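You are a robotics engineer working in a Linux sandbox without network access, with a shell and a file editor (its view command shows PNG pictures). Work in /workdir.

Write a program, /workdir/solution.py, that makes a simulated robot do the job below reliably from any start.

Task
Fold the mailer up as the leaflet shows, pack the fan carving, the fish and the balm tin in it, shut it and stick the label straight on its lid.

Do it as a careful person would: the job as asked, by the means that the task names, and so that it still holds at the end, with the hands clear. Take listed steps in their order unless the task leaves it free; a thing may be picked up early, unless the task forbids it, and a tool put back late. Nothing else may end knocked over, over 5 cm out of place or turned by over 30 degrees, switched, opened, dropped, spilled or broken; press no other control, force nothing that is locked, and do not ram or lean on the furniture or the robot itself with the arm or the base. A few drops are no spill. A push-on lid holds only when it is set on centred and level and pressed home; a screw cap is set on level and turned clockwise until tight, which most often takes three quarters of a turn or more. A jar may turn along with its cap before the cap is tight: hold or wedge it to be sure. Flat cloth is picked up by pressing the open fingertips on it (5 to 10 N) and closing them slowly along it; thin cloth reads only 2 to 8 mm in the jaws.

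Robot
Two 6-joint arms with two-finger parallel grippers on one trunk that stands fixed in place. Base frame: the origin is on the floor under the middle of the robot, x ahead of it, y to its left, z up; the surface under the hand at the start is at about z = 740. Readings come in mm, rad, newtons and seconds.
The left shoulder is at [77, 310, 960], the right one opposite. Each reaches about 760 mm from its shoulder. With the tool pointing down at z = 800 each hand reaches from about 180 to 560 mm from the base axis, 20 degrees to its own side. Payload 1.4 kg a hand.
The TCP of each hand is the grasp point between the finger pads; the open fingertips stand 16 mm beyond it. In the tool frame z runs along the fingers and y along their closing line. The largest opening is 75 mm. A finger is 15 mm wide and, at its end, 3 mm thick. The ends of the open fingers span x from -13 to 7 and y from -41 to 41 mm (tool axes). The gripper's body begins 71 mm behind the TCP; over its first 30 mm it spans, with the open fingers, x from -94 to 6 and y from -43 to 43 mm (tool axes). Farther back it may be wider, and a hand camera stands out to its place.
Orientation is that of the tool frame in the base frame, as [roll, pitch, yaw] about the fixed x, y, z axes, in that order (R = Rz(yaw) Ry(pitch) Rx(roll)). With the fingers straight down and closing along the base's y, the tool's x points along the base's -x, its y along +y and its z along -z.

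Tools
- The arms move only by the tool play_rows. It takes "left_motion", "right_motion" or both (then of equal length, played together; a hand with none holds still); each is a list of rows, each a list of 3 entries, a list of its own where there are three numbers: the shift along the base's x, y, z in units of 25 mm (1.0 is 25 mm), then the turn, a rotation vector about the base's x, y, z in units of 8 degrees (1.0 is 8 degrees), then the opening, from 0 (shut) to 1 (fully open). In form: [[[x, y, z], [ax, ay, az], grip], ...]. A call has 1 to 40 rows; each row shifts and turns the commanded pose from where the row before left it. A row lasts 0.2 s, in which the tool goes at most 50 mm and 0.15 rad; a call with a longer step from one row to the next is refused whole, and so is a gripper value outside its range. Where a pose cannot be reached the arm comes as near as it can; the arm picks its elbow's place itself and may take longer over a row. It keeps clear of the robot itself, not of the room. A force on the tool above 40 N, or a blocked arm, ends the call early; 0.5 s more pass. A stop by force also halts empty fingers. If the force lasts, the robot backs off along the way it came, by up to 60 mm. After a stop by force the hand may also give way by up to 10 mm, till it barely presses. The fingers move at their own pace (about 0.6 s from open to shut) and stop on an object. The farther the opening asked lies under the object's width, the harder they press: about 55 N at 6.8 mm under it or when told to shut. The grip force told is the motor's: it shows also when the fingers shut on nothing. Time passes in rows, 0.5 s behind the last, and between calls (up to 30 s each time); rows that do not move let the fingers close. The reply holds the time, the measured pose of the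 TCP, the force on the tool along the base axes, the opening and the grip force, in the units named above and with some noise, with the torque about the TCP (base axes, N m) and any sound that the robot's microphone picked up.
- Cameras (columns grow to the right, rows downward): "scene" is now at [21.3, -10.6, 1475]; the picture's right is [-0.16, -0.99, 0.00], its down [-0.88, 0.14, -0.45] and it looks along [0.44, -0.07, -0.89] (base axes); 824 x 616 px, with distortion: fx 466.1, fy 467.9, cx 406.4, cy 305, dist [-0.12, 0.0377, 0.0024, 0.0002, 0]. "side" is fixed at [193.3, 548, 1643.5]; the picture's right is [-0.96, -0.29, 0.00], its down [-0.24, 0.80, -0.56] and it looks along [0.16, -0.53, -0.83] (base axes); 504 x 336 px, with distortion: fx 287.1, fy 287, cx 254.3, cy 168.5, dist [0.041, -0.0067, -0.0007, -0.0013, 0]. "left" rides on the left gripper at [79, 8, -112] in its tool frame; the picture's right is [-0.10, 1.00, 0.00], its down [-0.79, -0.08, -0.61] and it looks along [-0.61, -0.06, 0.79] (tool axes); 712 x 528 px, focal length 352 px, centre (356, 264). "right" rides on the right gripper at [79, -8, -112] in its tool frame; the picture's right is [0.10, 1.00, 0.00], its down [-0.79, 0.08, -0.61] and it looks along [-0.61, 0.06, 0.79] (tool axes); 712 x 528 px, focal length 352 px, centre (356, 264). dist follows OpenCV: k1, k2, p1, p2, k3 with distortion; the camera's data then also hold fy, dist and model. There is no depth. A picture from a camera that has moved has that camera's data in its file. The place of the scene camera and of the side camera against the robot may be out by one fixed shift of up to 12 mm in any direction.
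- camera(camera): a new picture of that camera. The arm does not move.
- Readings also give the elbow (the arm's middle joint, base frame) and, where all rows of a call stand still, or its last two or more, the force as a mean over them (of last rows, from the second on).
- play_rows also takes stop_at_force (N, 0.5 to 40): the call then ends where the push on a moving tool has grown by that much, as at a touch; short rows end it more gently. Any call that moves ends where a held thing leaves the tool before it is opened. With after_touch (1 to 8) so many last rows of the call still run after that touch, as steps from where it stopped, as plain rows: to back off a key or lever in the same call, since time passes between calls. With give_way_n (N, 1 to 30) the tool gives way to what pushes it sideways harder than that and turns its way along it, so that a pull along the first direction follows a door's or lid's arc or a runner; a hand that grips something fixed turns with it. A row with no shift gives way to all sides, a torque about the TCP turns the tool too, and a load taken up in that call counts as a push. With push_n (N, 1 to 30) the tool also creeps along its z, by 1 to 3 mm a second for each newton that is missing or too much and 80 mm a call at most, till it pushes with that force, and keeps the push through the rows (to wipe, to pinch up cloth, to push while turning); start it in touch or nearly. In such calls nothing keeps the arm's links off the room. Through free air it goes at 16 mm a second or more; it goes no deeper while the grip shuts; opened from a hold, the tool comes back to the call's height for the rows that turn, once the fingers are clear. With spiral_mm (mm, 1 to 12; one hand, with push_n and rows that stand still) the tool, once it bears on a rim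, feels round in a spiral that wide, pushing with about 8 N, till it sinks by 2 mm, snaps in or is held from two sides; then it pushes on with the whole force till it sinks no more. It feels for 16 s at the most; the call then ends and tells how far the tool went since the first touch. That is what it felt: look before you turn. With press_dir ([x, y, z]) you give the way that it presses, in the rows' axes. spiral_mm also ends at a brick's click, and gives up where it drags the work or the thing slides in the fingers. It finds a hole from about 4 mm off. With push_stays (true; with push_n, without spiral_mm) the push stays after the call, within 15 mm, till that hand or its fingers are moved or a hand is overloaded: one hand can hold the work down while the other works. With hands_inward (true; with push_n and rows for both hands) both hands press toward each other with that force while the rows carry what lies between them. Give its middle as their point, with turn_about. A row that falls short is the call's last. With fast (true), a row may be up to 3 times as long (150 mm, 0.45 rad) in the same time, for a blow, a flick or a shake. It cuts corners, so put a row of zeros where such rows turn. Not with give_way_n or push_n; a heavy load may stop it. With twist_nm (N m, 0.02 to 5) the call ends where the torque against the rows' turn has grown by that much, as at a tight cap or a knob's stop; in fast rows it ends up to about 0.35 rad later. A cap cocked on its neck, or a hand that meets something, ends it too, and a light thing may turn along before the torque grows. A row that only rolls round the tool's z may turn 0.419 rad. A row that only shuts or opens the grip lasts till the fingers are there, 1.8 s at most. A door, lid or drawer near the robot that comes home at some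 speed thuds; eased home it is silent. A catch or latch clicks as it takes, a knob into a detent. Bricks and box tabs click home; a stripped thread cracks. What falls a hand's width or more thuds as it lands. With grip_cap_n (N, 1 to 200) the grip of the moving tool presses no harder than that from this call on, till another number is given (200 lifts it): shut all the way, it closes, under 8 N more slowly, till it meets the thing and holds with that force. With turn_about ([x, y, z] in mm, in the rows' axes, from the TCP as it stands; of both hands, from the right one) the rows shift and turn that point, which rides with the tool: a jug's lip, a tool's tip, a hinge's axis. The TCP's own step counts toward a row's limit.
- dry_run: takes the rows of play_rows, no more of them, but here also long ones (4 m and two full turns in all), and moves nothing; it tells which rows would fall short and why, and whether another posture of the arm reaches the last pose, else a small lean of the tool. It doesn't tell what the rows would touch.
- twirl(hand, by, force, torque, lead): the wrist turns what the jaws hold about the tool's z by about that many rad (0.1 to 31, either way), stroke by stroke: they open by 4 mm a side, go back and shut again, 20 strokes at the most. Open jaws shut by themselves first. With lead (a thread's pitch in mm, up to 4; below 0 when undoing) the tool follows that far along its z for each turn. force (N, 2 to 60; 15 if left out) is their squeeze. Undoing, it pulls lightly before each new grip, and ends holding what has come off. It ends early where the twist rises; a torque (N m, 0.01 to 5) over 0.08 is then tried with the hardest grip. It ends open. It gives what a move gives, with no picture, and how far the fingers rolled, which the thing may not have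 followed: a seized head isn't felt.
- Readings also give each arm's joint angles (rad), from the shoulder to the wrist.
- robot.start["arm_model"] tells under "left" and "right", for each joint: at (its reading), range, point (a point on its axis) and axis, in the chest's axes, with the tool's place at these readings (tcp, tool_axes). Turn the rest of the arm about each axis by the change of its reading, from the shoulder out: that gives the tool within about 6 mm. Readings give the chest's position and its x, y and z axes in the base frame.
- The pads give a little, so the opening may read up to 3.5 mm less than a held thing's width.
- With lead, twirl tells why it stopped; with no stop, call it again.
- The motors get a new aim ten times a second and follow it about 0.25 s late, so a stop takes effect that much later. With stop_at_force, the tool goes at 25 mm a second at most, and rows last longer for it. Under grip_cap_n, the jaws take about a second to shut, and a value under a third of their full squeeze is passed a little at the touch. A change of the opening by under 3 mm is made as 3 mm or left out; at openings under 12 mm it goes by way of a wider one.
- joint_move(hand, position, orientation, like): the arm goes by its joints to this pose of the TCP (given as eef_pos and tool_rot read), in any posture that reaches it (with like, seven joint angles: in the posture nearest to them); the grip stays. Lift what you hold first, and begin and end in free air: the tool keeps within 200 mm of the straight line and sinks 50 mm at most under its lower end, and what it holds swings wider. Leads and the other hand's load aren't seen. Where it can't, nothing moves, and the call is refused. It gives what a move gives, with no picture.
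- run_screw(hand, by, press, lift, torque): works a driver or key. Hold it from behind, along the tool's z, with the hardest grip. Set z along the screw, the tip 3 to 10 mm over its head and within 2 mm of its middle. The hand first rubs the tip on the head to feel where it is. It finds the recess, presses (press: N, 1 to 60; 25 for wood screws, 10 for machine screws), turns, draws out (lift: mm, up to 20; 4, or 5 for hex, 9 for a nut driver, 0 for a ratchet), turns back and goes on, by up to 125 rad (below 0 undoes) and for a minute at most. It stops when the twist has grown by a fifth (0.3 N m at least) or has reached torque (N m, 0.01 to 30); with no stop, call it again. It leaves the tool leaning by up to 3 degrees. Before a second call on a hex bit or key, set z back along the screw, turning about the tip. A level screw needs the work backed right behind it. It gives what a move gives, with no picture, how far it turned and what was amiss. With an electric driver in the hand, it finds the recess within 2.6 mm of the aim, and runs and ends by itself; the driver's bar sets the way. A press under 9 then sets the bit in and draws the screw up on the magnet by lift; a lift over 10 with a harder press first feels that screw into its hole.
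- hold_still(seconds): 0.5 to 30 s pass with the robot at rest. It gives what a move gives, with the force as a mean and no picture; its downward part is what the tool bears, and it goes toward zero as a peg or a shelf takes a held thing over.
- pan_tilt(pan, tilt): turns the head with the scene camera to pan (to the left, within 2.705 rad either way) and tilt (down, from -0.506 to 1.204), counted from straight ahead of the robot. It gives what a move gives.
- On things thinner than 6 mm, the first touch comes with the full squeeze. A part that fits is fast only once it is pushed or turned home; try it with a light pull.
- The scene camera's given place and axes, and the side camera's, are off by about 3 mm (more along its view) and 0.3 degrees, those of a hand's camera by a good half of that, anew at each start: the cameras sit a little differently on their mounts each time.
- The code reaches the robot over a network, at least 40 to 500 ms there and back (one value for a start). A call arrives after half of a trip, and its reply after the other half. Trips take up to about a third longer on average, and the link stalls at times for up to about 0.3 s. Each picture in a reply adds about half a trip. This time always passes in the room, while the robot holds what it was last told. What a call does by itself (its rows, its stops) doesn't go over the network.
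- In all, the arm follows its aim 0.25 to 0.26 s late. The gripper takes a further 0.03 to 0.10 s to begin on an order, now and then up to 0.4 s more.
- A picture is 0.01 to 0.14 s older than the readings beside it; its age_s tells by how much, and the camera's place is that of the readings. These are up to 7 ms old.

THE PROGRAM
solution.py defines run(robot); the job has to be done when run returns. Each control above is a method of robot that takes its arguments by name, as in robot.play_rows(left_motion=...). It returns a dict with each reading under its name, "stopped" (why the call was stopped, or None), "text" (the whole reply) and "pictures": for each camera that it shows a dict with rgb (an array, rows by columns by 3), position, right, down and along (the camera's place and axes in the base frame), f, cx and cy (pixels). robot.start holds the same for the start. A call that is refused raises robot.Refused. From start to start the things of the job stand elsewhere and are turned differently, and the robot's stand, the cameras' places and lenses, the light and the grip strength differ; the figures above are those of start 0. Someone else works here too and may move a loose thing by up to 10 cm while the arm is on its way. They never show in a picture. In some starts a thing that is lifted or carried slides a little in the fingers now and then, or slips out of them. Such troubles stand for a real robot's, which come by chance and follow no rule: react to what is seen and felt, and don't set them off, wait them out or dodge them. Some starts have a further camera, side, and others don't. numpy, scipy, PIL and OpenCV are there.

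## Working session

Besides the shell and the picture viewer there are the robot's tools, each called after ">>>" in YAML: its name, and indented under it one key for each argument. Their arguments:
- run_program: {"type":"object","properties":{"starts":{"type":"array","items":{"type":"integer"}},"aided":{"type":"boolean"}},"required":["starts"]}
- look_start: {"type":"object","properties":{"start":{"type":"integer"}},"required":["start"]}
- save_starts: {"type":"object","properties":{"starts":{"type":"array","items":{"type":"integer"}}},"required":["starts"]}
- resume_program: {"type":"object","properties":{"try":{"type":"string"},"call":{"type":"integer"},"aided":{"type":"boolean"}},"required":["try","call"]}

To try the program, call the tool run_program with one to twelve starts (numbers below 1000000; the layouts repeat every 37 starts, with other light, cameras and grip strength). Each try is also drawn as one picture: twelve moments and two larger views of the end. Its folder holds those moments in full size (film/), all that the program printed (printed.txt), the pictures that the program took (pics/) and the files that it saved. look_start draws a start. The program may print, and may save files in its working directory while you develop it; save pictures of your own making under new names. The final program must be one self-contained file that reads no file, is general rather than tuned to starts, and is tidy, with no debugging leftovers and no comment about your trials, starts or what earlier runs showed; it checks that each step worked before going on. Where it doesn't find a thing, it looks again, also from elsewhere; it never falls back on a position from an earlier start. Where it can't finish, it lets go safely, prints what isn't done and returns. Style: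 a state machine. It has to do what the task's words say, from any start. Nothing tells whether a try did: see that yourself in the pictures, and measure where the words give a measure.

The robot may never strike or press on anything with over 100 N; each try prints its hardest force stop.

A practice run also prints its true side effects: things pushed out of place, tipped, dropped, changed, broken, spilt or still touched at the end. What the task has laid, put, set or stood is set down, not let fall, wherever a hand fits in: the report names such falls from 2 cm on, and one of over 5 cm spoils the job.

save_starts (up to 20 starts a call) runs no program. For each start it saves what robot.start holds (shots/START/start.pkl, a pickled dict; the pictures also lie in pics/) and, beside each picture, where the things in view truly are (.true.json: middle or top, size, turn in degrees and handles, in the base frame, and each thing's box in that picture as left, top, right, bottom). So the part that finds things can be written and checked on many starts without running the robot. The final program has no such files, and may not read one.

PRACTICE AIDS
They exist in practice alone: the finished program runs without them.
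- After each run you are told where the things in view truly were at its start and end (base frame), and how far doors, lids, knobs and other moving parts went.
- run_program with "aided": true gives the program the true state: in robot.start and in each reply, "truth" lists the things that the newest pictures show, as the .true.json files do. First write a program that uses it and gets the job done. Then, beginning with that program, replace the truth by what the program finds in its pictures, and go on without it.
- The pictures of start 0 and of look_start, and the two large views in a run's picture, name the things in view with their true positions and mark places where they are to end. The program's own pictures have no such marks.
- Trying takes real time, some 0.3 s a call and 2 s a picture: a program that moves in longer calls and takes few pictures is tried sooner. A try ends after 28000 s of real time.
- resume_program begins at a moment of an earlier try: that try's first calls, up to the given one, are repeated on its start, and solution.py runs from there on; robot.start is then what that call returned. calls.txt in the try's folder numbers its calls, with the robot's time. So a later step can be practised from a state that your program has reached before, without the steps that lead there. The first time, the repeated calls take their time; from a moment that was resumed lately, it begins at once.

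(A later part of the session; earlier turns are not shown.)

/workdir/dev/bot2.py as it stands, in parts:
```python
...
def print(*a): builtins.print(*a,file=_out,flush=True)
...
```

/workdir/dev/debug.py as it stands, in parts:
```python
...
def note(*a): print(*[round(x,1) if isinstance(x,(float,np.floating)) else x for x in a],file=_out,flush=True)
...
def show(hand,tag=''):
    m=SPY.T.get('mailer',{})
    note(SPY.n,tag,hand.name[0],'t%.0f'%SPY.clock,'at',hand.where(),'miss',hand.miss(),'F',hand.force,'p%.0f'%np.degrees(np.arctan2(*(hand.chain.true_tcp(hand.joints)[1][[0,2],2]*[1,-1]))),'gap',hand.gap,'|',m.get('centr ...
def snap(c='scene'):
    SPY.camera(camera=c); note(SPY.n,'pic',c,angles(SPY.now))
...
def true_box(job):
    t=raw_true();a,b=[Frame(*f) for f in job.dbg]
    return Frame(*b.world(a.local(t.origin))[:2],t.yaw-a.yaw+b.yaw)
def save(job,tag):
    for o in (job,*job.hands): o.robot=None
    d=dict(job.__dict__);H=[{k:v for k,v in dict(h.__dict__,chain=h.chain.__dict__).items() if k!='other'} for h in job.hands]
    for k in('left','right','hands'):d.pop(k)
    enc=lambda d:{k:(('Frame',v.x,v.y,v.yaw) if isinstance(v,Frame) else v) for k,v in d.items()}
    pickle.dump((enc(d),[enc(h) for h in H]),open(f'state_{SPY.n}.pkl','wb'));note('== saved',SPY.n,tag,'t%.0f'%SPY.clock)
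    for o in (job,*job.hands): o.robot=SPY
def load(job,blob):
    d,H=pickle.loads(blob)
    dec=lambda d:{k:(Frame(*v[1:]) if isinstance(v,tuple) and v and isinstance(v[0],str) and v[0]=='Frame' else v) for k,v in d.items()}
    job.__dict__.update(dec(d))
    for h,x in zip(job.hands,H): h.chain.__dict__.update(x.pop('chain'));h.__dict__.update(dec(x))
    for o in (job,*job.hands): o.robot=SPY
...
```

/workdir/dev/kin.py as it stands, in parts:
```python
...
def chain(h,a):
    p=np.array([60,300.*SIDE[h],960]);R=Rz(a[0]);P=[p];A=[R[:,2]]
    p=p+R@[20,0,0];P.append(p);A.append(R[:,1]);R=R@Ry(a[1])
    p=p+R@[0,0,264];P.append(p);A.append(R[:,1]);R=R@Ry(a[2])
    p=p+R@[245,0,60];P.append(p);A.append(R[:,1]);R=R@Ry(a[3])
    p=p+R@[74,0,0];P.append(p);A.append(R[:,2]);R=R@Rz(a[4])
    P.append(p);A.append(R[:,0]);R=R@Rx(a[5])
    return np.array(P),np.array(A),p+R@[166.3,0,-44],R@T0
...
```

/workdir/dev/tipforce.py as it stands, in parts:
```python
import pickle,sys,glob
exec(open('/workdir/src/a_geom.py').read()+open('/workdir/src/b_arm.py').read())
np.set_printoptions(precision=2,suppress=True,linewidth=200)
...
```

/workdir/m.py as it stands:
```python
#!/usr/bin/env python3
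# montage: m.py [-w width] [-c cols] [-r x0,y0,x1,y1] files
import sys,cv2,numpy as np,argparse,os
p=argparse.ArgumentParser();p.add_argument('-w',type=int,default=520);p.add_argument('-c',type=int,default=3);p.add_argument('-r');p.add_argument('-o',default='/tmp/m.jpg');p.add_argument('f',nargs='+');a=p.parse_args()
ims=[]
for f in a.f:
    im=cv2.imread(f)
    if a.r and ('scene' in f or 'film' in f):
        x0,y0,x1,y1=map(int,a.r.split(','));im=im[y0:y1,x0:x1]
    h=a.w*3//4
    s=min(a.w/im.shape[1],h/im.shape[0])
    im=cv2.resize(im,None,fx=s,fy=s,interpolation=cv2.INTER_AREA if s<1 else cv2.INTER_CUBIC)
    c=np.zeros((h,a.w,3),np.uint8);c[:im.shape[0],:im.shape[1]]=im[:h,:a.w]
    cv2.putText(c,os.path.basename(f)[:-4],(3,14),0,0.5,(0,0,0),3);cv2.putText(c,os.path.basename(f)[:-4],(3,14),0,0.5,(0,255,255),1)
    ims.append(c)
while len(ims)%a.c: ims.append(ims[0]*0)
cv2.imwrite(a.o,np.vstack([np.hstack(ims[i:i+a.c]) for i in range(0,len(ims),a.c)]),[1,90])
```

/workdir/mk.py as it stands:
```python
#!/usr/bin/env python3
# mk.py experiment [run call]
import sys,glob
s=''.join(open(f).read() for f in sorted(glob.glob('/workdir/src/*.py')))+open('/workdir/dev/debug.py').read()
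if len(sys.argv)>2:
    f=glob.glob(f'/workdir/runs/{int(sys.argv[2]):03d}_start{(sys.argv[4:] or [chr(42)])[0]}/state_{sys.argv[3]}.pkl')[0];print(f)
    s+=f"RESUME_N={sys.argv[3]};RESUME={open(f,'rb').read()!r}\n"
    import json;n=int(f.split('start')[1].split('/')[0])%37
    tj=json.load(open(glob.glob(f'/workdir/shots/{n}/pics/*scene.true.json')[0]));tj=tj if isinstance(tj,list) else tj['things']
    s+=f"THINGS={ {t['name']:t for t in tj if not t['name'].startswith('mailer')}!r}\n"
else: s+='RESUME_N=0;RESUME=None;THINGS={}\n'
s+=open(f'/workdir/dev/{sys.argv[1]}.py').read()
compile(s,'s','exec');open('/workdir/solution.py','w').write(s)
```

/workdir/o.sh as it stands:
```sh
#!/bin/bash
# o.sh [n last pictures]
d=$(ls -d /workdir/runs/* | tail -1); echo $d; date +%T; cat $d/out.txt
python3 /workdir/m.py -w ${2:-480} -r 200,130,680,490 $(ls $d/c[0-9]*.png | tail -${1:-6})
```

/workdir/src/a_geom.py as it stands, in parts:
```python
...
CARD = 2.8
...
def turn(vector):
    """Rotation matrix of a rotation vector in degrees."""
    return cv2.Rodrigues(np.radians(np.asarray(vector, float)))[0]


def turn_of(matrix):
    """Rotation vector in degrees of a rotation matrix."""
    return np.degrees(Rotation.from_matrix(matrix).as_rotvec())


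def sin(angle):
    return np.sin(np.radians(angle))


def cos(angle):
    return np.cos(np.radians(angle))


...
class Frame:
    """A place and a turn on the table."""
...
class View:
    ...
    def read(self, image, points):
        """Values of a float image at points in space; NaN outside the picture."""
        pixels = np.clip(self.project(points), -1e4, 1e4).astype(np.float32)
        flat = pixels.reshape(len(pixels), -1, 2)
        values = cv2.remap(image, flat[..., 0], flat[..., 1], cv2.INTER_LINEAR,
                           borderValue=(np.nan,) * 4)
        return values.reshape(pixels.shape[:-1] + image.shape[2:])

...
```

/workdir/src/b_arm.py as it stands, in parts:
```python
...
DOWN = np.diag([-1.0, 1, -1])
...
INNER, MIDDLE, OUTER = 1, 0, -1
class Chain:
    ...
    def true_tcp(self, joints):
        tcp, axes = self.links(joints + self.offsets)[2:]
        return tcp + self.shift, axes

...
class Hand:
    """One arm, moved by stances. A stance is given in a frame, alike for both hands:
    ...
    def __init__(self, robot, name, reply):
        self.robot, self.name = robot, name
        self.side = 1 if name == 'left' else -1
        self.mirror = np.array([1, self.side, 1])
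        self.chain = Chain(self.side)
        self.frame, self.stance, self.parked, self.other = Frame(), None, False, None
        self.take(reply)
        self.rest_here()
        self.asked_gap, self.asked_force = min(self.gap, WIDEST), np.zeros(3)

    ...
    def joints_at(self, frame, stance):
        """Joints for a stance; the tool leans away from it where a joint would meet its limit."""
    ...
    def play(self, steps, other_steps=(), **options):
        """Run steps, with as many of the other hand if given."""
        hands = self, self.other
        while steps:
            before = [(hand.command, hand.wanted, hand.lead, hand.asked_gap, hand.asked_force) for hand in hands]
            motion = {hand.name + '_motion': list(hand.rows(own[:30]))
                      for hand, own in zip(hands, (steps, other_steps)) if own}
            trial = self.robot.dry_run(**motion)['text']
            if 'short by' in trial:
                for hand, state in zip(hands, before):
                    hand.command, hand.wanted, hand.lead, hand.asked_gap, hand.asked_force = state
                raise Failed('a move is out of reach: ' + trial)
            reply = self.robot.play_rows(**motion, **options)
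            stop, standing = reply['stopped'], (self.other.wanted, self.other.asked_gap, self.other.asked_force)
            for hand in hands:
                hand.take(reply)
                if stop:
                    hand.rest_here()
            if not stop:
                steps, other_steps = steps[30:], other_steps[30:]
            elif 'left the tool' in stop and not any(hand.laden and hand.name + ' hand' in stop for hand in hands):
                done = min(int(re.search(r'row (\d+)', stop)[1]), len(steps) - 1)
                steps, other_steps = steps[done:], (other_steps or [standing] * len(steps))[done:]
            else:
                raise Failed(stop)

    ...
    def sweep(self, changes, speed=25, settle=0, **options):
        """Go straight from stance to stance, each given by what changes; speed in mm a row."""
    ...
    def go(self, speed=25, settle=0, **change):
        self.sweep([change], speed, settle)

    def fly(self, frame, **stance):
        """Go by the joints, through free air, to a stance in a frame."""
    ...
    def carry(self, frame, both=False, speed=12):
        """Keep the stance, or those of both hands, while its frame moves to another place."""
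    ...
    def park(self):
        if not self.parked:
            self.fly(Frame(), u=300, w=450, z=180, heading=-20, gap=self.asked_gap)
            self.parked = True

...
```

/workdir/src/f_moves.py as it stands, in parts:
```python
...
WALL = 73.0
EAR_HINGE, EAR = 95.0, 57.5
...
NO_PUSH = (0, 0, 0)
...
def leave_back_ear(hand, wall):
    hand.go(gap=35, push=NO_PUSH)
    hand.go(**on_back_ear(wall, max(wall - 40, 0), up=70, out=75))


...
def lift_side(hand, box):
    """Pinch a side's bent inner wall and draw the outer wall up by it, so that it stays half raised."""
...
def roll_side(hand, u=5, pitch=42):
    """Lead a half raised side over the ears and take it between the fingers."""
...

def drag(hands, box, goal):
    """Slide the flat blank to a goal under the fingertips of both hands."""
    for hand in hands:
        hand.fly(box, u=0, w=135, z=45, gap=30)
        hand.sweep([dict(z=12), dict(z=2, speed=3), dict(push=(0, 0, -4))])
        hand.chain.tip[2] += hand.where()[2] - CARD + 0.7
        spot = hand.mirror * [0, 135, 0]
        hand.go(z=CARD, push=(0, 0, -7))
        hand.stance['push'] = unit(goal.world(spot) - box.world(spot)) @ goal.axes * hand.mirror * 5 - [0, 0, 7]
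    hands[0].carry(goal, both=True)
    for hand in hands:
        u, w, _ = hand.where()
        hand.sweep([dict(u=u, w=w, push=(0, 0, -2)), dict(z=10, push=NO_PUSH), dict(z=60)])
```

>>> resume_program:
  try: "053_start28"
  call: 302
  aided: true

```text
start 28: the program ran to its end; ended at 352 s after 23 calls; force stops 0; side effects: parcel right back ear is still touched; parcel right front ear is still touched; picture: runs/055_start28/film.png
truly, at the start (base frame, mm): mailer middle [341.0, -122.0, 741.0], turned -86.0 degrees; fan carving middle [563.0, 209.0, 757.0], turned -92.0 degrees; mailer inside top [345.0, -122.0, 743.0], turned -86.0 degrees; fish middle [483.0, 213.0, 757.0], turned -92.0 degrees; balm tin middle [403.0, 215.0, 757.0], turned -92.0 degrees; label middle [462.0, -435.0, 815.0], turned -90.0 degrees; mailer front wall middle [243.0, -130.0, 741.0], turned to 0.0 degrees (shut 90.0, open 0.0); mailer back wall middle [439.0, -115.0, 741.0], turned to -0.0 degrees (shut 90.0, open 0.0); mailer right outer wall middle [351.0, -257.0, 741.0], turned to 0.0 degrees (shut 90.0, open 0.0); mailer left outer wall middle [331.0, 12.0, 741.0], turned to 0.0 degrees (shut 90.0, open 0.0); yellow duster middle [308.0, 366.0, 758.0], its own corners [[218.0, 404.0, 741.0], [199.0, 359.0, 741.0], [398.0, 365.0, 741.0], [348.0, 435.0, 743.0]], 31% lying open; mailer right front ear middle [253.0, -252.0, 741.0], turned to -0.0 degrees (shut 90.0, open 0.0); mailer left front ear middle [235.0, -7.0, 741.0], turned to -0.0 degrees (shut 90.0, open 0.0); mailer right back ear middle [446.0, -238.0, 741.0], turned to 0.0 degrees (shut 90.0, open 0.0); mailer left back ear middle [428.0, 7.0, 741.0], turned to 0.0 degrees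 (shut 90.0, open 0.0); mailer right wall top middle [354.0, -297.0, 741.0], turned to 0.0 degrees (shut 90.0, open 0.0)
truly, at the end (base frame, mm): mailer middle [355.0, -104.0, 741.0], turned -88.0 degrees; fan carving middle [563.0, 209.0, 757.0], turned -92.0 degrees; mailer inside top [359.0, -103.0, 743.0], turned -88.0 degrees; fish middle [483.0, 213.0, 757.0], turned -92.0 degrees; balm tin middle [403.0, 215.0, 757.0], turned -92.0 degrees; label middle [462.0, -435.0, 815.0], turned -90.0 degrees; mailer right back ear middle [393.0, -197.0, 778.0], turned to 91.9 degrees (shut 90.0, open 0.0); mailer left wall top middle [353.0, -8.0, 815.0], turned to 83.7 degrees (shut 90.0, open 0.0); mailer right front ear middle [320.0, -201.0, 779.0], turned to 87.7 degrees (shut 90.0, open 0.0); mailer right outer wall middle [359.0, -238.0, 742.0], turned to 0.3 degrees (shut 90.0, open 0.0); mailer left inner wall middle [353.0, -12.0, 779.0], turned to 95.7 degrees (shut 90.0, open 0.0); mailer left outer wall middle [352.0, -5.0, 778.0], turned to 89.6 degrees (shut 90.0, open 0.0); mailer left front ear middle [315.0, -10.0, 779.0], turned to 89.6 degrees (shut 90.0, open 0.0); mailer left lid wing middle [420.0, 13.0, 874.0], turned to 0.0 degrees (shut 90.0, open 0.0); mailer right wall top middle [360.0, -278.0, 742.0], turned to 0.9 degrees (shut 90.0, open 0.0); mailer right lid wing middle [427.0, -216.0, 874.0], turned to 0.1 degrees (shut 90.0, open 0.0)
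truly, parts that move: mailer front wall turns from 90 (shut) to 0 (open) degrees: 0 at the start, 0 to 83.7 on the way, 83.7 at the end; mailer back wall turns from 90 (shut) to 0 (open) degrees: -0 at the start, -0 to 86.8 on the way, 86.8 at the end; mailer right outer wall turns from 90 (shut) to 0 (open) degrees: 0 at the start, 0 to 0.4 on the way, 0.3 at the end; mailer left outer wall turns from 90 (shut) to 0 (open) degrees: 0 at the start, 0 to 90 on the way, 89.6 at the end; mailer right front ear turns from 90 (shut) to 0 (open) degrees: -0 at the start, -0 to 88 on the way, 87.7 at the end; mailer left front ear turns from 90 (shut) to 0 (open) degrees: -0 at the start, -0 to 89.8 on the way, 89.6 at the end; mailer right back ear turns from 90 (shut) to 0 (open) degrees: 0 at the start, 0 to 91.9 on the way, 91.9 at the end; mailer left back ear turns from 90 (shut) to 0 (open) degrees: 0 at the start, 0 to 0 on the way, 0 at the end
```

```bash
cd /workdir; ./o.sh 1
```

```text
/workdir/runs/055_start28
12:48:15
full 306 [ 4.2 93.6 23. ] [-1.2  2.3  1.8] 8.5 51.3 [90.0, 69.1, 111.0, 89.6, nan]
cap2 308 [ 4.7 94.1 23. ] [ 1.  -2.4  2. ] 9.2 5.0 [90.0, 69.1, 110.9, 89.6, nan]
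cap2 310 [ 4.7 94.1 23. ] [ 0.7 -1.9  1.4] 9.2 5.1 [90.0, 69.1, 110.9, 89.6, nan]
== saved 310 y t343
0 312 [ 5.2 94.6 22.1] [-2.4  1.5  8.2] 9.2 5.4 [90.0, 69.7, 110.3, 89.6, nan]
5 314 [ 5.5 95.3 19.1] [-3.  -1.  10.8] 9.2 4.2 [90.0, 71.0, 109.1, 89.6, nan]
10 316 [ 5.2 95.5 18.2] [-2.1 -1.3 14.5] 9.2 3.5 [90.0, 71.9, 108.2, 89.6, nan]
15 318 [ 5.2 95.8 17.2] [-3.8  2.9 22. ] 9.2 4.4 [89.9, 75.7, 104.5, 89.6, nan]
20 320 [ 4.4 96.6 16.3] [-3.2 -1.8 22.6] 9.2 3.8 [89.7, 79.8, 100.5, 89.6, nan]
  SOUND 322 {'heard': 'click, click'}
open 322 [ 4.3 87.1 15.9] [-1.8 -0.5 20.9] 30.0 0.0 [89.6, 82.6, 96.7, 89.6, nan]
away 324 [ 3.6 91.4 98.7] [ 0.6  0.3 -2.6] 30.3 0.1 [89.6, 83.7, 95.7, 89.6, nan]
325 pic left Rbe=92 Lt=84 Rfe=88 Li=96 Lo=90 Lfe=90 Rt=1
== saved 325 x t352
```

```bash
cd /workdir; python3 - <<'E'
s=open('src/b_arm.py').read()
s=s.replace("""            reply = self.robot.play_rows(**motion, **options)
""","""            reply = self.robot.play_rows(**motion, **options)
            self.clicks += (reply.get('heard') or '').count('click')
""").replace("self.frame, self.stance, self.parked, self.other = Frame(), None, False, None","self.frame, self.stance, self.parked, self.other, self.clicks = Frame(), None, False, None, 0")
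open('src/b_arm.py','w').write(s)
s=open('src/f_moves.py').read()
s=s.replace("def drag(",'''def lock_side(hand):
    """Squeeze a straddled side shut, then press its tabs home with the palm. Tells whether they clicked."""
    hand.clicks = 0
    hand.sweep([dict(finger=MIDDLE, w=101 - gap / 2, gap=gap, roll=0, z=25) for gap in (28, 22)])
    for _ in range(4):
        hand.go(w=EAR_HINGE, gap=0, settle=3)
        show(hand, 'squeezed')
        if hand.gap < 9.8:
            break
        hand.go(gap=hand.gap + 4)
    hand.sweep([dict(gap=0)], settle=2, grip_cap_n=2)
    hand.sweep([dict(z=18, push=(0, 0, -force)) for force in (0, 5, 10, 15, 20)], settle=4)
    show(hand, 'pressed')
    hand.sweep([dict(gap=24)], settle=3, grip_cap_n=200)
    show(hand, 'opened')
    hand.go(z=40, push=NO_PUSH)
    return hand.clicks > 0


def drag(''')
open('src/f_moves.py','w').write(s)
E
cat > dev/x7.py <<'E'
def experiment(job):
    L,R=job.hands
    L.go(pitch=10,u=-20,z=100);L.go(z=40,w=94);L.sweep([dict(gap=0)],grip_cap_n=200);L.go(push=(0,0,-10));show(L)
    leave_back_ear(R,88);show(R);R.go(w=200,z=150,pitch=12,u=-15);snap();save(job,'free')
    lift_side(R,true_box(job));save(job,'lifted')
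    roll_side(R);save(job,'straddled')
    note(lock_side(R));show(R)
    L.go(gap=30,push=NO_PUSH)
    for H in job.hands: H.sweep([dict(z=110),dict(w=200,z=150,pitch=10)])
    job.park();snap();save(job,'x')
E
./mk.py x7 55 325
```

```text
/workdir/runs/055_start28/state_325.pkl
```

>>> resume_program:
  try: "055_start28"
  call: 325
  aided: true

```text
start 28: the program ran to its end; ended at 361 s after 14 calls; force stops 0; side effects: parcel left side is still touched; parcel left inner is still touched; picture: runs/056_start28/film.png
truly, at the start (base frame, mm): mailer middle [341.0, -122.0, 741.0], turned -86.0 degrees; fan carving middle [563.0, 209.0, 757.0], turned -92.0 degrees; mailer inside top [345.0, -122.0, 743.0], turned -86.0 degrees; fish middle [483.0, 213.0, 757.0], turned -92.0 degrees; balm tin middle [403.0, 215.0, 757.0], turned -92.0 degrees; label middle [462.0, -435.0, 815.0], turned -90.0 degrees; mailer front wall middle [243.0, -130.0, 741.0], turned to 0.0 degrees (shut 90.0, open 0.0); mailer back wall middle [439.0, -115.0, 741.0], turned to -0.0 degrees (shut 90.0, open 0.0); mailer right outer wall middle [351.0, -257.0, 741.0], turned to 0.0 degrees (shut 90.0, open 0.0); mailer left outer wall middle [331.0, 12.0, 741.0], turned to 0.0 degrees (shut 90.0, open 0.0); yellow duster middle [308.0, 366.0, 758.0], its own corners [[218.0, 404.0, 741.0], [199.0, 359.0, 741.0], [398.0, 365.0, 741.0], [348.0, 435.0, 743.0]], 31% lying open; mailer right front ear middle [253.0, -252.0, 741.0], turned to -0.0 degrees (shut 90.0, open 0.0); mailer left front ear middle [235.0, -7.0, 741.0], turned to -0.0 degrees (shut 90.0, open 0.0); mailer right back ear middle [446.0, -238.0, 741.0], turned to 0.0 degrees (shut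 90.0, open 0.0); mailer left back ear middle [428.0, 7.0, 741.0], turned to 0.0 degrees (shut 90.0, open 0.0); mailer right wall top middle [354.0, -297.0, 741.0], turned to 0.0 degrees (shut 90.0, open 0.0)
truly, at the end (base frame, mm): mailer middle [354.0, -104.0, 741.0], turned -89.0 degrees; fan carving middle [563.0, 209.0, 757.0], turned -92.0 degrees; mailer inside top [358.0, -103.0, 743.0], turned -89.0 degrees; fish middle [483.0, 213.0, 757.0], turned -92.0 degrees; balm tin middle [403.0, 215.0, 757.0], turned -92.0 degrees; label middle [462.0, -435.0, 815.0], turned -90.0 degrees; mailer left front ear middle [316.0, -9.0, 779.0], turned to 89.6 degrees (shut 90.0, open 0.0); mailer left inner wall middle [353.0, -12.0, 779.0], turned to 96.6 degrees (shut 90.0, open 0.0); mailer left wall top middle [352.0, -9.0, 815.0], turned to 83.8 degrees (shut 90.0, open 0.0); mailer left outer wall middle [352.0, -5.0, 778.0], turned to 89.8 degrees (shut 90.0, open 0.0); mailer right front ear middle [318.0, -209.0, 779.0], turned to 69.6 degrees (shut 90.0, open 0.0); mailer left back ear middle [388.0, -8.0, 778.0], turned to 89.6 degrees (shut 90.0, open 0.0); mailer right back ear middle [392.0, -198.0, 778.0], turned to 89.5 degrees (shut 90.0, open 0.0); mailer right outer wall middle [357.0, -239.0, 742.0], turned to 0.2 degrees (shut 90.0, open 0.0); mailer front wall middle [290.0, -105.0, 778.0], turned to 85.5 degrees (shut 90.0, open 0.0); mailer right lid wing middle [425.0, -216.0, 874.0], turned to 0.1 degrees (shut 90.0, open 0.0)
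truly, parts that move: mailer front wall turns from 90 (shut) to 0 (open) degrees: 0 at the start, 0 to 85.5 on the way, 85.5 at the end; mailer back wall turns from 90 (shut) to 0 (open) degrees: -0 at the start, -0 to 86.9 on the way, 86.9 at the end; mailer right outer wall turns from 90 (shut) to 0 (open) degrees: 0 at the start, 0 to 0.4 on the way, 0.2 at the end; mailer left outer wall turns from 90 (shut) to 0 (open) degrees: 0 at the start, 0 to 90 on the way, 89.8 at the end; mailer right front ear turns from 90 (shut) to 0 (open) degrees: -0 at the start, -0 to 88 on the way, 69.6 at the end; mailer left front ear turns from 90 (shut) to 0 (open) degrees: -0 at the start, -0 to 89.8 on the way, 89.6 at the end; mailer right back ear turns from 90 (shut) to 0 (open) degrees: 0 at the start, 0 to 91.9 on the way, 89.5 at the end; mailer left back ear turns from 90 (shut) to 0 (open) degrees: 0 at the start, 0 to 89.6 on the way, 89.6 at the end
```

```bash
cd /workdir; ./o.sh 2 700
```

```text
/workdir/runs/056_start28
12:50:53
333  l t357 at [-21.5  94.2  38.6] miss [-1.5  0.2 -1.4] F [-3.6  4.3 11. ] p10 gap 8.9 | [355.0, -104.0, 741.0] -88.0 0 Rbe=92 Lfe=90 Li=97 Lt=84 Lo=90 Rfe=88 Rt=1 B=87
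  NEAR 335 right card 8 step 0/1 cam right front ear
337  r t360 at [-9.  93.9 70.1] miss [ 2.  -1.1  1.7] F [ 1.  -0.4 -1.6] p49 gap 35.1 | [354.0, -104.0, 741.0] -89.0 0 Lfe=90 Li=97 Lt=84 Lo=90 Rfe=70 Rbe=90 F=85 Rt=1
nt(job)
         ~~~~~~~~~~^^^^^
  File "solution.py", line 890, in experiment
    leave_back_ear(R,88);show(R);R.go(w=200,z=150,pitch=12,u=-15);snap();save(job,'free')
                                 ~~~~^^^^^^^^^^^^^^^^^^^^^^^^^^^^
  File "solution.py", line 300, in go
    self.sweep([change], speed, settle)
    ~~~~~~~~~~^^^^^^^^^^^^^^^^^^^^^^^^^
  File "solution.py", line 296, in sweep
    self.play(steps + steps[-1:] * settle, **options)
    ~~~~~~~~~^^^^^^^^^^^^^^^^^^^^^^^^^^^^^^^^^^^^^^^^
  File "solution.py", line 857, in play
    _play(h,steps,other,**o)
    ~~~~~^^^^^^^^^^^^^^^^^^^
  File "solution.py", line 262, in play
    raise Failed('a move is out of reach: ' + trial)
<run_path>.Failed: a move is out of reach: right hand would fall short: row 1, 2 (row 1: the arm would meet the robot's body; short by 7.0 mm and 0.052 rad; another posture of the arm reaches the last pose)

339 pic scene Lfe=90 Li=97 Lt=84 Lo=90 Rfe=70 Rbe=90 F=86 Rt=1
```

View /tmp/m.jpg

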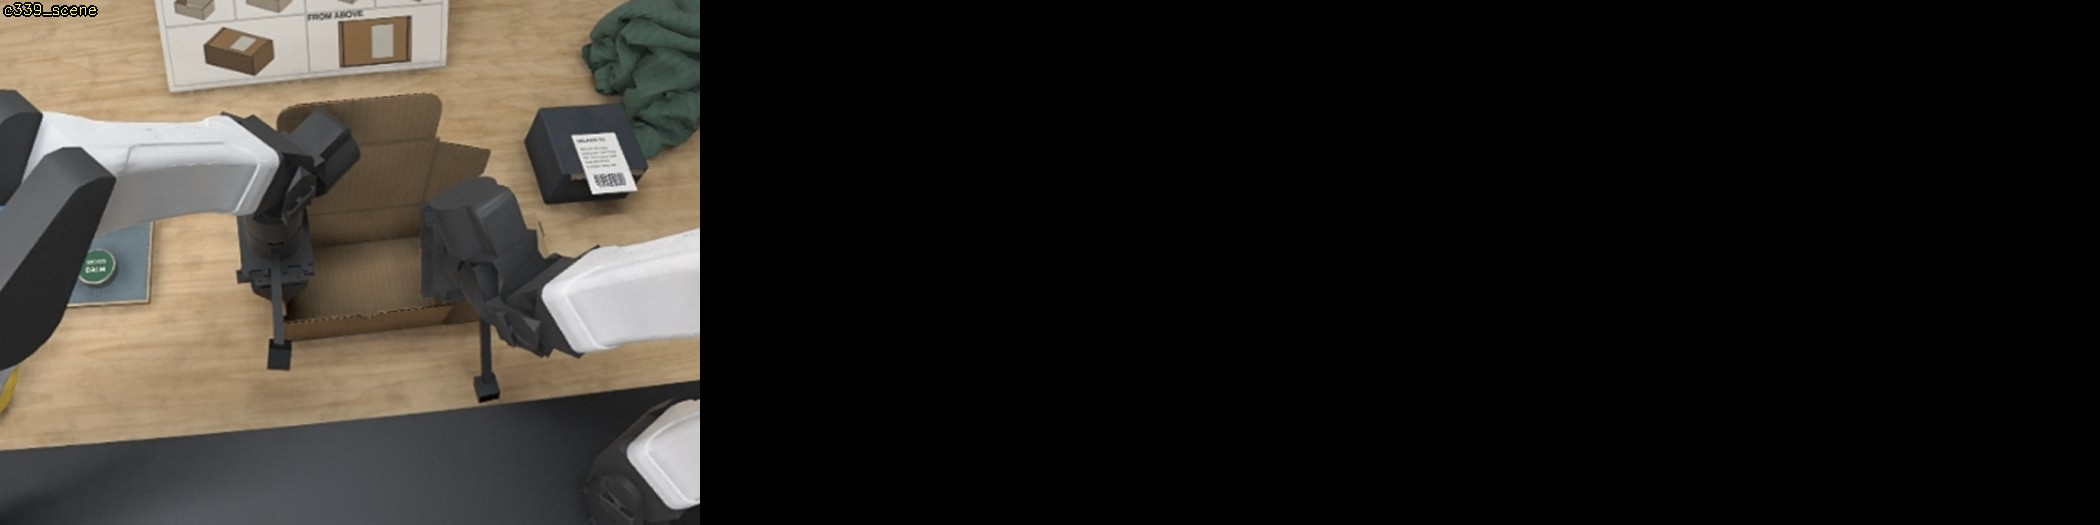

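```bash
cd /workdir; cat m.py; cat > dev/x7.py <<'E'
def experiment(job):
    L,R=job.hands
    L.go(pitch=15,u=-20,z=100);L.go(z=40,w=94);L.sweep([dict(gap=0)],grip_cap_n=200);L.go(push=(0,0,-10));show(L)
    note(R.stance)
    R.go(gap=16,push=NO_PUSH);R.sweep([dict(z=85,u=20,pitch=42),dict(w=200,z=150,pitch=12,u=-15)]);show(R);snap();save(job,'free')
    lift_side(R,true_box(job));save(job,'lifted')
    roll_side(R);save(job,'straddled')
    note(lock_side(R));show(R)
    L.go(gap=30,push=NO_PUSH)
    for H in job.hands: H.sweep([dict(z=110),dict(w=200,z=150,pitch=10)])
    job.park();snap();save(job,'x')
E
./mk.py x7 55 325
```

```text
#!/usr/bin/env python3
# montage: m.py [-w width] [-c cols] [-r x0,y0,x1,y1] files
import sys,cv2,numpy as np,argparse,os
p=argparse.ArgumentParser();p.add_argument('-w',type=int,default=520);p.add_argument('-c',type=int,default=3);p.add_argument('-r');p.add_argument('-o',default='/tmp/m.jpg');p.add_argument('f',nargs='+');a=p.parse_args()
ims=[]
for f in a.f:
    im=cv2.imread(f)
    if a.r and ('scene' in f or 'film' in f):
        x0,y0,x1,y1=map(int,a.r.split(','));im=im[y0:y1,x0:x1]
    h=a.w*3//4
    s=min(a.w/im.shape[1],h/im.shape[0])
    im=cv2.resize(im,None,fx=s,fy=s,interpolation=cv2.INTER_AREA if s<1 else cv2.INTER_CUBIC)
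    c=np.zeros((h,a.w,3),np.uint8);c[:im.shape[0],:im.shape[1]]=im[:h,:a.w]
    cv2.putText(c,os.path.basename(f)[:-4],(3,14),0,0.5,(0,0,0),3);cv2.putText(c,os.path.basename(f)[:-4],(3,14),0,0.5,(0,255,255),1)
    ims.append(c)
while len(ims)%a.c: ims.append(ims[0]*0)
cv2.imwrite(a.o,np.vstack([np.hstack(ims[i:i+a.c]) for i in range(0,len(ims),a.c)]),[1,90])
/workdir/runs/055_start28/state_325.pkl
```

>>> resume_program:
  try: "055_start28"
  call: 325
  aided: true

```text
start 28: the program ran to its end; ended at 410 s after 54 calls; force stops 0; side effects: none; picture: runs/057_start28/film.png
truly, at the start (base frame, mm): mailer middle [341.0, -122.0, 741.0], turned -86.0 degrees; fan carving middle [563.0, 209.0, 757.0], turned -92.0 degrees; mailer inside top [345.0, -122.0, 743.0], turned -86.0 degrees; fish middle [483.0, 213.0, 757.0], turned -92.0 degrees; balm tin middle [403.0, 215.0, 757.0], turned -92.0 degrees; label middle [462.0, -435.0, 815.0], turned -90.0 degrees; mailer front wall middle [243.0, -130.0, 741.0], turned to 0.0 degrees (shut 90.0, open 0.0); mailer back wall middle [439.0, -115.0, 741.0], turned to -0.0 degrees (shut 90.0, open 0.0); mailer right outer wall middle [351.0, -257.0, 741.0], turned to 0.0 degrees (shut 90.0, open 0.0); mailer left outer wall middle [331.0, 12.0, 741.0], turned to 0.0 degrees (shut 90.0, open 0.0); yellow duster middle [308.0, 366.0, 758.0], its own corners [[218.0, 404.0, 741.0], [199.0, 359.0, 741.0], [398.0, 365.0, 741.0], [348.0, 435.0, 743.0]], 31% lying open; mailer right front ear middle [253.0, -252.0, 741.0], turned to -0.0 degrees (shut 90.0, open 0.0); mailer left front ear middle [235.0, -7.0, 741.0], turned to -0.0 degrees (shut 90.0, open 0.0); mailer right back ear middle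 [446.0, -238.0, 741.0], turned to 0.0 degrees (shut 90.0, open 0.0); mailer left back ear middle [428.0, 7.0, 741.0], turned to 0.0 degrees (shut 90.0, open 0.0); mailer right wall top middle [354.0, -297.0, 741.0], turned to 0.0 degrees (shut 90.0, open 0.0)
truly, at the end (base frame, mm): mailer middle [354.0, -103.0, 741.0], turned -89.0 degrees; fan carving middle [563.0, 209.0, 757.0], turned -92.0 degrees; mailer inside top [358.0, -103.0, 743.0], turned -89.0 degrees; fish middle [483.0, 213.0, 757.0], turned -92.0 degrees; balm tin middle [403.0, 215.0, 757.0], turned -92.0 degrees; label middle [462.0, -435.0, 815.0], turned -90.0 degrees; yellow duster middle [308.0, 366.0, 758.0], its own corners [[218.0, 404.0, 741.0], [199.0, 359.0, 741.0], [398.0, 365.0, 741.0], [348.0, 435.0, 743.0]], 31% lying open; label feeder middle [500.0, -435.0, 777.0], turned -90.0 degrees; mailer right lid wing middle [420.0, -216.0, 875.0], turned to 0.1 degrees (shut 90.0, open 0.0); mailer right wall top middle [356.0, -199.0, 815.0], turned to 80.0 degrees (shut 90.0, open 0.0); mailer right front ear middle [321.0, -199.0, 777.0], turned to 89.6 degrees (shut 90.0, open 0.0); mailer right outer wall middle [356.0, -202.0, 778.0], turned to 89.7 degrees (shut 90.0, open 0.0); mailer right inner wall middle [356.0, -195.0, 780.0], turned to 99.4 degrees (shut 90.0, open 0.0); mailer right back ear middle [390.0, -198.0, 777.0], turned to 89.6 degrees (shut 90.0, open 0.0); blue duster middle [534.0, 374.0, 755.0], its own corners [[510.0, 367.0, 746.0], [465.0, 342.0, 741.0], [644.0, 345.0, 741.0], [640.0, 470.0, 741.0]], 35% lying open; order board middle [483.0, 212.0, 744.0], turned -92.0 degrees
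truly, parts that move: mailer front wall turns from 90 (shut) to 0 (open) degrees: 0 at the start, 0 to 88.9 on the way, 88.9 at the end; mailer back wall turns from 90 (shut) to 0 (open) degrees: -0 at the start, -0 to 88.8 on the way, 88.8 at the end; mailer right outer wall turns from 90 (shut) to 0 (open) degrees: 0 at the start, 0 to 90.4 on the way, 89.7 at the end; mailer left outer wall turns from 90 (shut) to 0 (open) degrees: 0 at the start, 0 to 90.3 on the way, 89.6 at the end; mailer right front ear turns from 90 (shut) to 0 (open) degrees: -0 at the start, -0 to 90 on the way, 89.6 at the end; mailer left front ear turns from 90 (shut) to 0 (open) degrees: -0 at the start, -0 to 90 on the way, 89.5 at the end; mailer right back ear turns from 90 (shut) to 0 (open) degrees: 0 at the start, 0 to 91.9 on the way, 89.6 at the end; mailer left back ear turns from 90 (shut) to 0 (open) degrees: 0 at the start, 0 to 0 on the way, 0 at the end
```

```bash
cd /workdir; ./o.sh 2 600
```

```text
/workdir/runs/057_start28
12:54:30
333  l t357 at [-21.4  93.9  38.5] miss [-1.4 -0.1 -1.5] F [ 4.2 -1.4 13.2] p15 gap 8.9 | [355.0, -104.0, 741.0] -88.0 0 Rbe=92 Lfe=90 Li=96 Lo=90 Lt=84 Rfe=88 Rt=1 B=87
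{'u': np.float64(31.5), 'w': 95.0, 'z': np.float64(32.48991934794958), 'finger': 0, 'heading': 0, 'roll': 0, 'pitch': np.float64(52.0), 'gap': 0, 'push': (-3, 0, -8)}
  NEAR 335 right card 8 step 0/1 cam right front ear
337  r t361 at [-12.9 200.8 148.2] miss [ 2.1  0.8 -1.8] F [-3.5  0.8 -0.6] p13 gap 16.3 | [354.0, -104.0, 742.0] -89.0 0 Lfe=90 Li=96 Lo=90 Lt=84 F=86 B=87 Ri=34
338 pic scene Lfe=90 Li=96 Lo=90 Lt=84 F=86 B=87 Ri=34
== saved 338 free t361
  NEAR 342 right label 7 step 5/9 finger
342 pinched r t367 at [-15.8 206.7  45.7] miss [-0.8 -0.4 -1.5] F [ 3.1 -3.1 -0.4] p14 gap 2.2 | [354.0, -104.0, 742.0] -89.0 0 Lfe=90 Li=96 Lo=90 Lt=84 Ri=46 Rt=6 Ro=3 F=86 Rfe=80
344 lifted r t371 at [-18.1 106.  128.9] miss [-3.1  3.4 -1.7] F [-0.6 -3.6 -2.4] p28 gap 2.2 | [351.0, -106.0, 744.0] -91.0 1 Lfe=90 Li=96 Ri=24 Lo=90 Lt=84 Rt=2 F=86 Rfe=88 Ro=77
348 let go r t375 at [-17.  202.2 148.2] miss [-2.   2.2 -1.8] F [-2.8  3.7 -0.6] p30 gap 0.0 | [353.0, -105.0, 742.0] -90.0 1 Lfe=90 Li=96 Lo=90 Lt=84 Ri=35 F=86 Rt=3 B=87
== saved 348 lifted t375
352 over r t383 at [ 7.3 44.6 92.4] miss [ 2.3 -2.2  1.6] F [3.6 3.1 0.3] p43 gap 73.6 | [353.0, -105.0, 742.0] -89.0 0 Lfe=90 Ri=78 Li=96 Lo=90 Lt=84 Rt=12 Ro=83 Rfe=89 Rbe=90
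354 straddled r t386 at [ 7.3 68.8 31.6] miss [2.3 1.6 1. ] F [-0.4  0.   5.6] p43 gap 34.4 | [353.0, -105.0, 741.0] -89.0 0 Ri=139 Ro=90 Lfe=90 Li=97 Lo=90 Lt=84 Rfe=90 Rt=11 Rbe=90 F=86
== saved 354 straddled t386
  STOP 356 stopped in row 4 (right hand): the held thing left the tool; the commanded pose is now the measured one
360 squeezed r t390 at [ 7.7 96.1 26.9] miss [2.7 1.1 1.9] F [ 4.2  1.8 -0.5] p43 gap 8.1 | [353.0, -104.0, 742.0] -89.0 0 Ri=123 Ro=90 Lfe=90 Li=96 Rfe=90 Lo=90 Lt=84 Rt=57 Rbe=90 F=86
364 pressed r t394 at [ 6.4 98.4 18.2] miss [1.4 3.4 0.2] F [-4.1 -1.5 24.7] p43 gap 9.2 | [354.0, -103.0, 741.0] -89.0 0 Ro=90 Ri=105 Lfe=90 Li=96 Lo=90 Lt=84 Rfe=90 Rbe=90 Rt=75 F=86
  SOUND 366 {'heard': 'click, click'}
366 opened r t396 at [ 7.3 91.6 18.8] miss [ 2.3 -3.4  0.8] F [-2.3  2.3 17.5] p43 gap 24.1 | [354.0, -103.0, 741.0] -89.0 0 Ri=99 Ro=90 Lfe=90 Li=96 Lo=90 Lt=84 Rfe=90 Rbe=90 Rt=80 F=87
True
368  r t397 at [ 6.3 91.2 40.9] miss [ 1.3 -3.8  0.9] F [ 0.2 -1.  -3.7] p42 gap 24.4 | [354.0, -103.0, 741.0] -89.0 0 Ri=99 Ro=90 Lfe=90 Rt=80 Li=96 Lo=90 Lt=84 Rfe=90 Rbe=90 F=89
379 pic scene Rt=80 Rfe=90 Ro=90 Ri=99 Rbe=90
== saved 379 x t410
```

View /tmp/m.jpg

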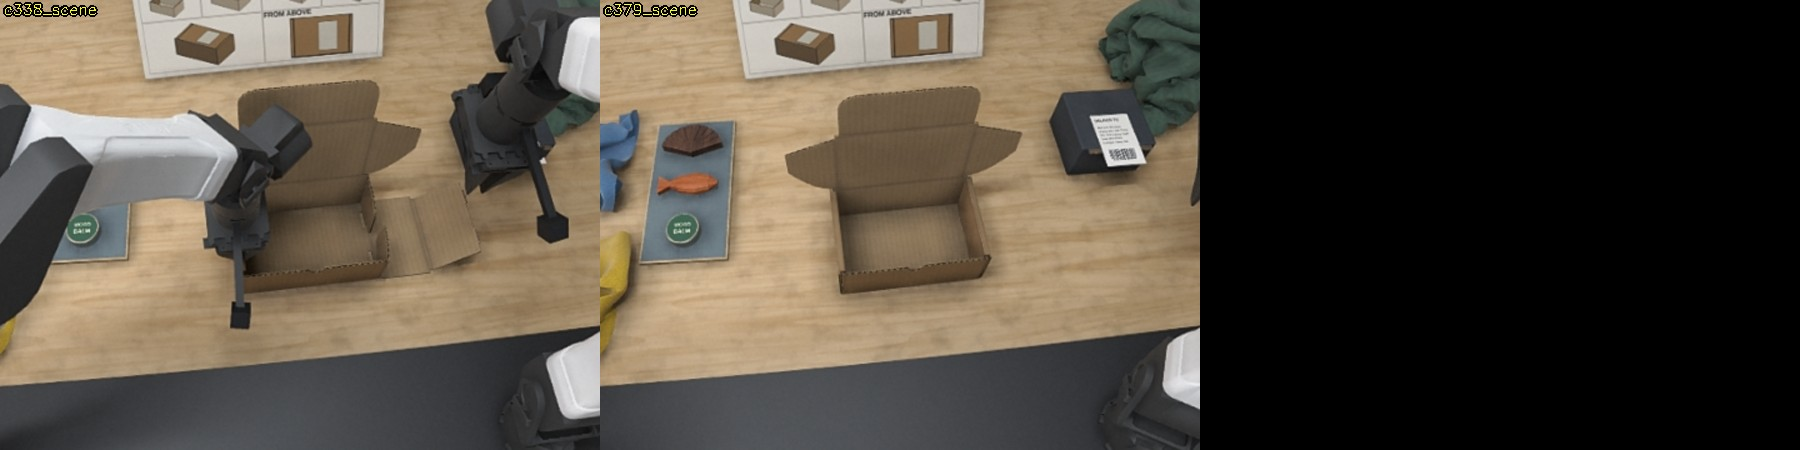

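```bash
cd /workdir; cat > dev/off.py <<'E'
import glob
exec(''.join(open(f).read() for f in sorted(glob.glob('/workdir/src/*.py'))))
np.set_printoptions(precision=0,suppress=True,linewidth=200)
import pickle
st=pickle.load(open('/workdir/shots/0/start.pkl','rb'))
L,R=[Hand(None,n,st) for n in ('left','right')]
def tr(h,fr,**s):
    s={**Hand.PLAIN,**s};j=h.joints_at(fr,s)
    axes=(fr.axes@turn([0,0,-h.side*s['heading']])@turn([-h.side*s['roll'],0,0])@turn([0,-s['pitch'],0])@DOWN)
    return round(float(np.linalg.norm(turn_of(h.chain.true_tcp(j)[1]@axes.T)))),j
E
python3 - <<'E'
exec(open('/workdir/dev/off.py').read())
for Y in (-110,10):
  b=Frame(360,Y,0)
  for h in (L,R):
    print(Y,h.name,'wing',[tr(h,b,u=u,w=w,z=135,heading=90,pitch=70) for u,w in ((90,190),(20,87),(60,45))])
    print(Y,h.name,'flap',[tr(h,b,u=u,w=20,z=z,heading=90,pitch=p,roll=r) for p in (0,25) for u,z,r in ((62,280,0),(62,235,0),(25,215,-65))])
for x in (500,560,600):
  for y in (165,260,365):
    print(x,y,[(p,tr(L,Frame(),u=x,w=y,z=12,heading=90,pitch=p)[0]) for p in (-20,0,15,30,45)])
for x in (375,425,475):
  for y in (-270,-360,-480):
    print(x,y,[(hd,r,tr(R,Frame(),u=x,w=-y,z=75,heading=hd,roll=r,pitch=p)[0]) for hd,r,p in ((90,-45,0),(90,-60,0),(90,-75,0),(90,-90,0),(90,-90,45),(90,-90,-45))])
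E
```

```text
-110 left wing [(0, array([ -9.,  30.,  16.,  20., -68.,  65.])), (0, array([-27.,  22.,  35., -19., -57.,  33.])), (0, array([-30.,  32.,  21., -16., -54.,  31.]))]
-110 left flap [(30, array([-50.,  43., -55.,  71.,   0.,  40.])), (25, array([-50.,  48., -55.,  72.,  -0.,  40.])), (0, array([-70.,  37.,  -4.,  21.,  58.,  41.])), (12, array([-44.,  43., -55.,  72., -18.,  43.])), (6, array([-44.,  48., -55.,  72., -18.,  43.])), (0, array([-66.,  20.,  27., -20.,  35.,  62.]))]
-110 right wing [(12, array([ -21.,   44.,  -11.,   85.,   60., -115.])), (1, array([ -10.,   29.,   19.,   67.,   68., -115.])), (0, array([ -2.,  30.,  15.,  50.,  70., -96.]))]
-110 right flap [(15, array([ 30.,  20., -22.,  77.,   0., -60.])), (3, array([ 30.,  32., -29.,  84.,  -0., -60.])), (0, array([ 53.,  -4.,  53., -11., -46., -61.])), (1, array([ 20.,  25., -29.,  85.,  23., -68.])), (0, array([ 20.,  23., -16.,  74.,  23., -68.])), (0, array([ 39., -19.,  69., -26., -11., -74.]))]
10 left wing [(0, array([  8.,  41.,  -2.,  73., -68., 113.])), (0, array([ -8.,  18.,  35.,  16., -68.,  67.])), (0, array([-14.,  25.,  27.,   5., -66.,  54.]))]
10 left flap [(20, array([-41.,  30., -36.,  76.,  -0.,  49.])), (17, array([-41.,  31., -27.,  69.,  -0.,  49.])), (0, array([-63.,  14.,  31.,   1.,  54.,  50.])), (3, array([-33.,  34., -43.,  82., -21.,  55.])), (0, array([-33.,  33., -31.,  74., -21.,  55.])), (0, array([-55.,  -1.,  53., -28.,  26.,  67.]))]
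10 right wing [(0, array([  -5.,   38.,    2.,   65.,   69., -105.])), (0, array([ 12.,  17.,  37.,   7.,  67., -59.])), (0, array([ 17.,  25.,  27.,  -1.,  64., -49.]))]
10 right flap [(19, array([ 43.,  36., -45.,  80.,   0., -47.])), (16, array([ 43.,  35., -34.,  73.,  -0., -47.])), (0, array([ 64.,  17.,  26.,   3., -55., -49.])), (6, array([ 35.,  32., -38.,  76.,  20., -53.])), (0, array([ 35.,  36., -36.,  75.,  20., -53.])), (0, array([ 58.,   3.,  50., -27., -28., -66.]))]
500 165 [(-20, 0), (0, 0), (15, 0), (30, 0), (45, 0)]
500 260 [(-20, 0), (0, 0), (15, 0), (30, 0), (45, 0)]
500 365 [(-20, 0), (0, 0), (15, 0), (30, 0), (45, 3)]
560 165 [(-20, 9), (0, 1), (15, 0), (30, 0), (45, 0)]
560 260 [(-20, 0), (0, 0), (15, 0), (30, 0), (45, 0)]
560 365 [(-20, 0), (0, 0), (15, 0), (30, 0), (45, 9)]
600 165 [(-20, 18), (0, 10), (15, 6), (30, 3), (45, 2)]
600 260 [(-20, 9), (0, 5), (15, 3), (30, 4), (45, 6)]
600 365 [(-20, 4), (0, 3), (15, 5), (30, 8), (45, 14)]
375 -270 [(90, -45, 0), (90, -60, 0), (90, -75, 33), (90, -90, 52), (90, -90, 46), (90, -90, 29)]
375 -360 [(90, -45, 0), (90, -60, 1), (90, -75, 41), (90, -90, 57), (90, -90, 4), (90, -90, 31)]
375 -480 [(90, -45, 2), (90, -60, 0), (90, -75, 16), (90, -90, 41), (90, -90, 21), (90, -90, 35)]
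425 -270 [(90, -45, 0), (90, -60, 0), (90, -75, 19), (90, -90, 40), (90, -90, 35), (90, -90, 18)]
425 -360 [(90, -45, 0), (90, -60, 0), (90, -75, 23), (90, -90, 43), (90, -90, 26), (90, -90, 23)]
425 -480 [(90, -45, 0), (90, -60, 0), (90, -75, 9), (90, -90, 33), (90, -90, 27), (90, -90, 25)]
475 -270 [(90, -45, 0), (90, -60, 0), (90, -75, 9), (90, -90, 29), (90, -90, 25), (90, -90, 10)]
475 -360 [(90, -45, 0), (90, -60, 0), (90, -75, 12), (90, -90, 32), (90, -90, 19), (90, -90, 15)]
475 -480 [(90, -45, 0), (90, -60, 0), (90, -75, 3), (90, -90, 24), (90, -90, 43), (90, -90, 16)]
```

```bash
cd /workdir; cat > src/g_lid.py <<'E'


# ---------------------------------------------------------------- moves for the lid

LID, TUCK, WING_HINGE = 119.8, 67.6, 87.3
RIM = WALL + CARD / 2


def hold_side(hand, box):
    """Take a locked side between the fingers and hold the box down by it."""
    hand.fly(box, u=-25, w=EAR_HINGE, z=115, pitch=18, gap=34)
    hand.go(z=42, speed=16)
    hand.go(gap=0)
    hand.go(push=(0, 0, -10))
    show(hand, 'holding')


def leave_side(hand):
    hand.go(gap=26, push=NO_PUSH)
    hand.sweep([dict(z=100, u=-35), dict(z=125, u=-50, w=190)])


def fold_wing(hand, box, back):
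    """Sweep a wing round with one finger till it lies on the upright lid, and squeeze the two."""
    def on_wing(angle, radius=42):
        u = back - radius * sin(angle) + np.interp(angle, (0, 90), (8, 1.5)) * cos(angle)
        behind = back + np.interp(angle, (0, 90, 140), (14, 12, 2))
        return dict(u=u, w=WING_HINGE + radius * cos(angle) + 1.5 * sin(angle), gap=behind - u)

    hand.fly(box, u=0, w=210, z=150, heading=90, pitch=65, finger=INNER, gap=6)
    hand.sweep([dict(u=back + 25, w=175, z=128), dict(w=WING_HINGE + 42)])
    for angles in (0, 25, 50), (70, 90), (110, 130), (150, 165):
        hand.sweep([on_wing(angle) for angle in angles], speed=10)
        show(hand, 'wing %d' % angles[-1])
    hand.go(u=back - 1, finger=MIDDLE, gap=0, settle=3)
    show(hand, 'wing squeezed')


def leave_wing(hand):
    hand.sweep([dict(u=hand.stance['u'] - 18, gap=50), dict(w=85, u=hand.stance['u'] - 28, gap=74), dict(w=130), dict(w=190, z=170)], speed=14)
    show(hand, 'wing left')
E
cat > dev/x7.py <<'E'
def experiment(job):
    L,R=job.hands
    hold_side(L,true_box(job));L.go(push=NO_PUSH);L.carry(Frame(330,-50,0));L.go(push=(0,0,-10));save(job,'held')
    fold_wing(R,true_box(job),63);R.go(push=(0,0,-8));snap()
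    leave_side(L);save(job,'one')
    fold_wing(L,true_box(job),63);snap();save(job,'two')
    leave_wing(L);R.go(push=NO_PUSH);leave_wing(R);snap();save(job,'x')
E
./mk.py x7 57 379
```

```text
/workdir/runs/057_start28/state_379.pkl
```

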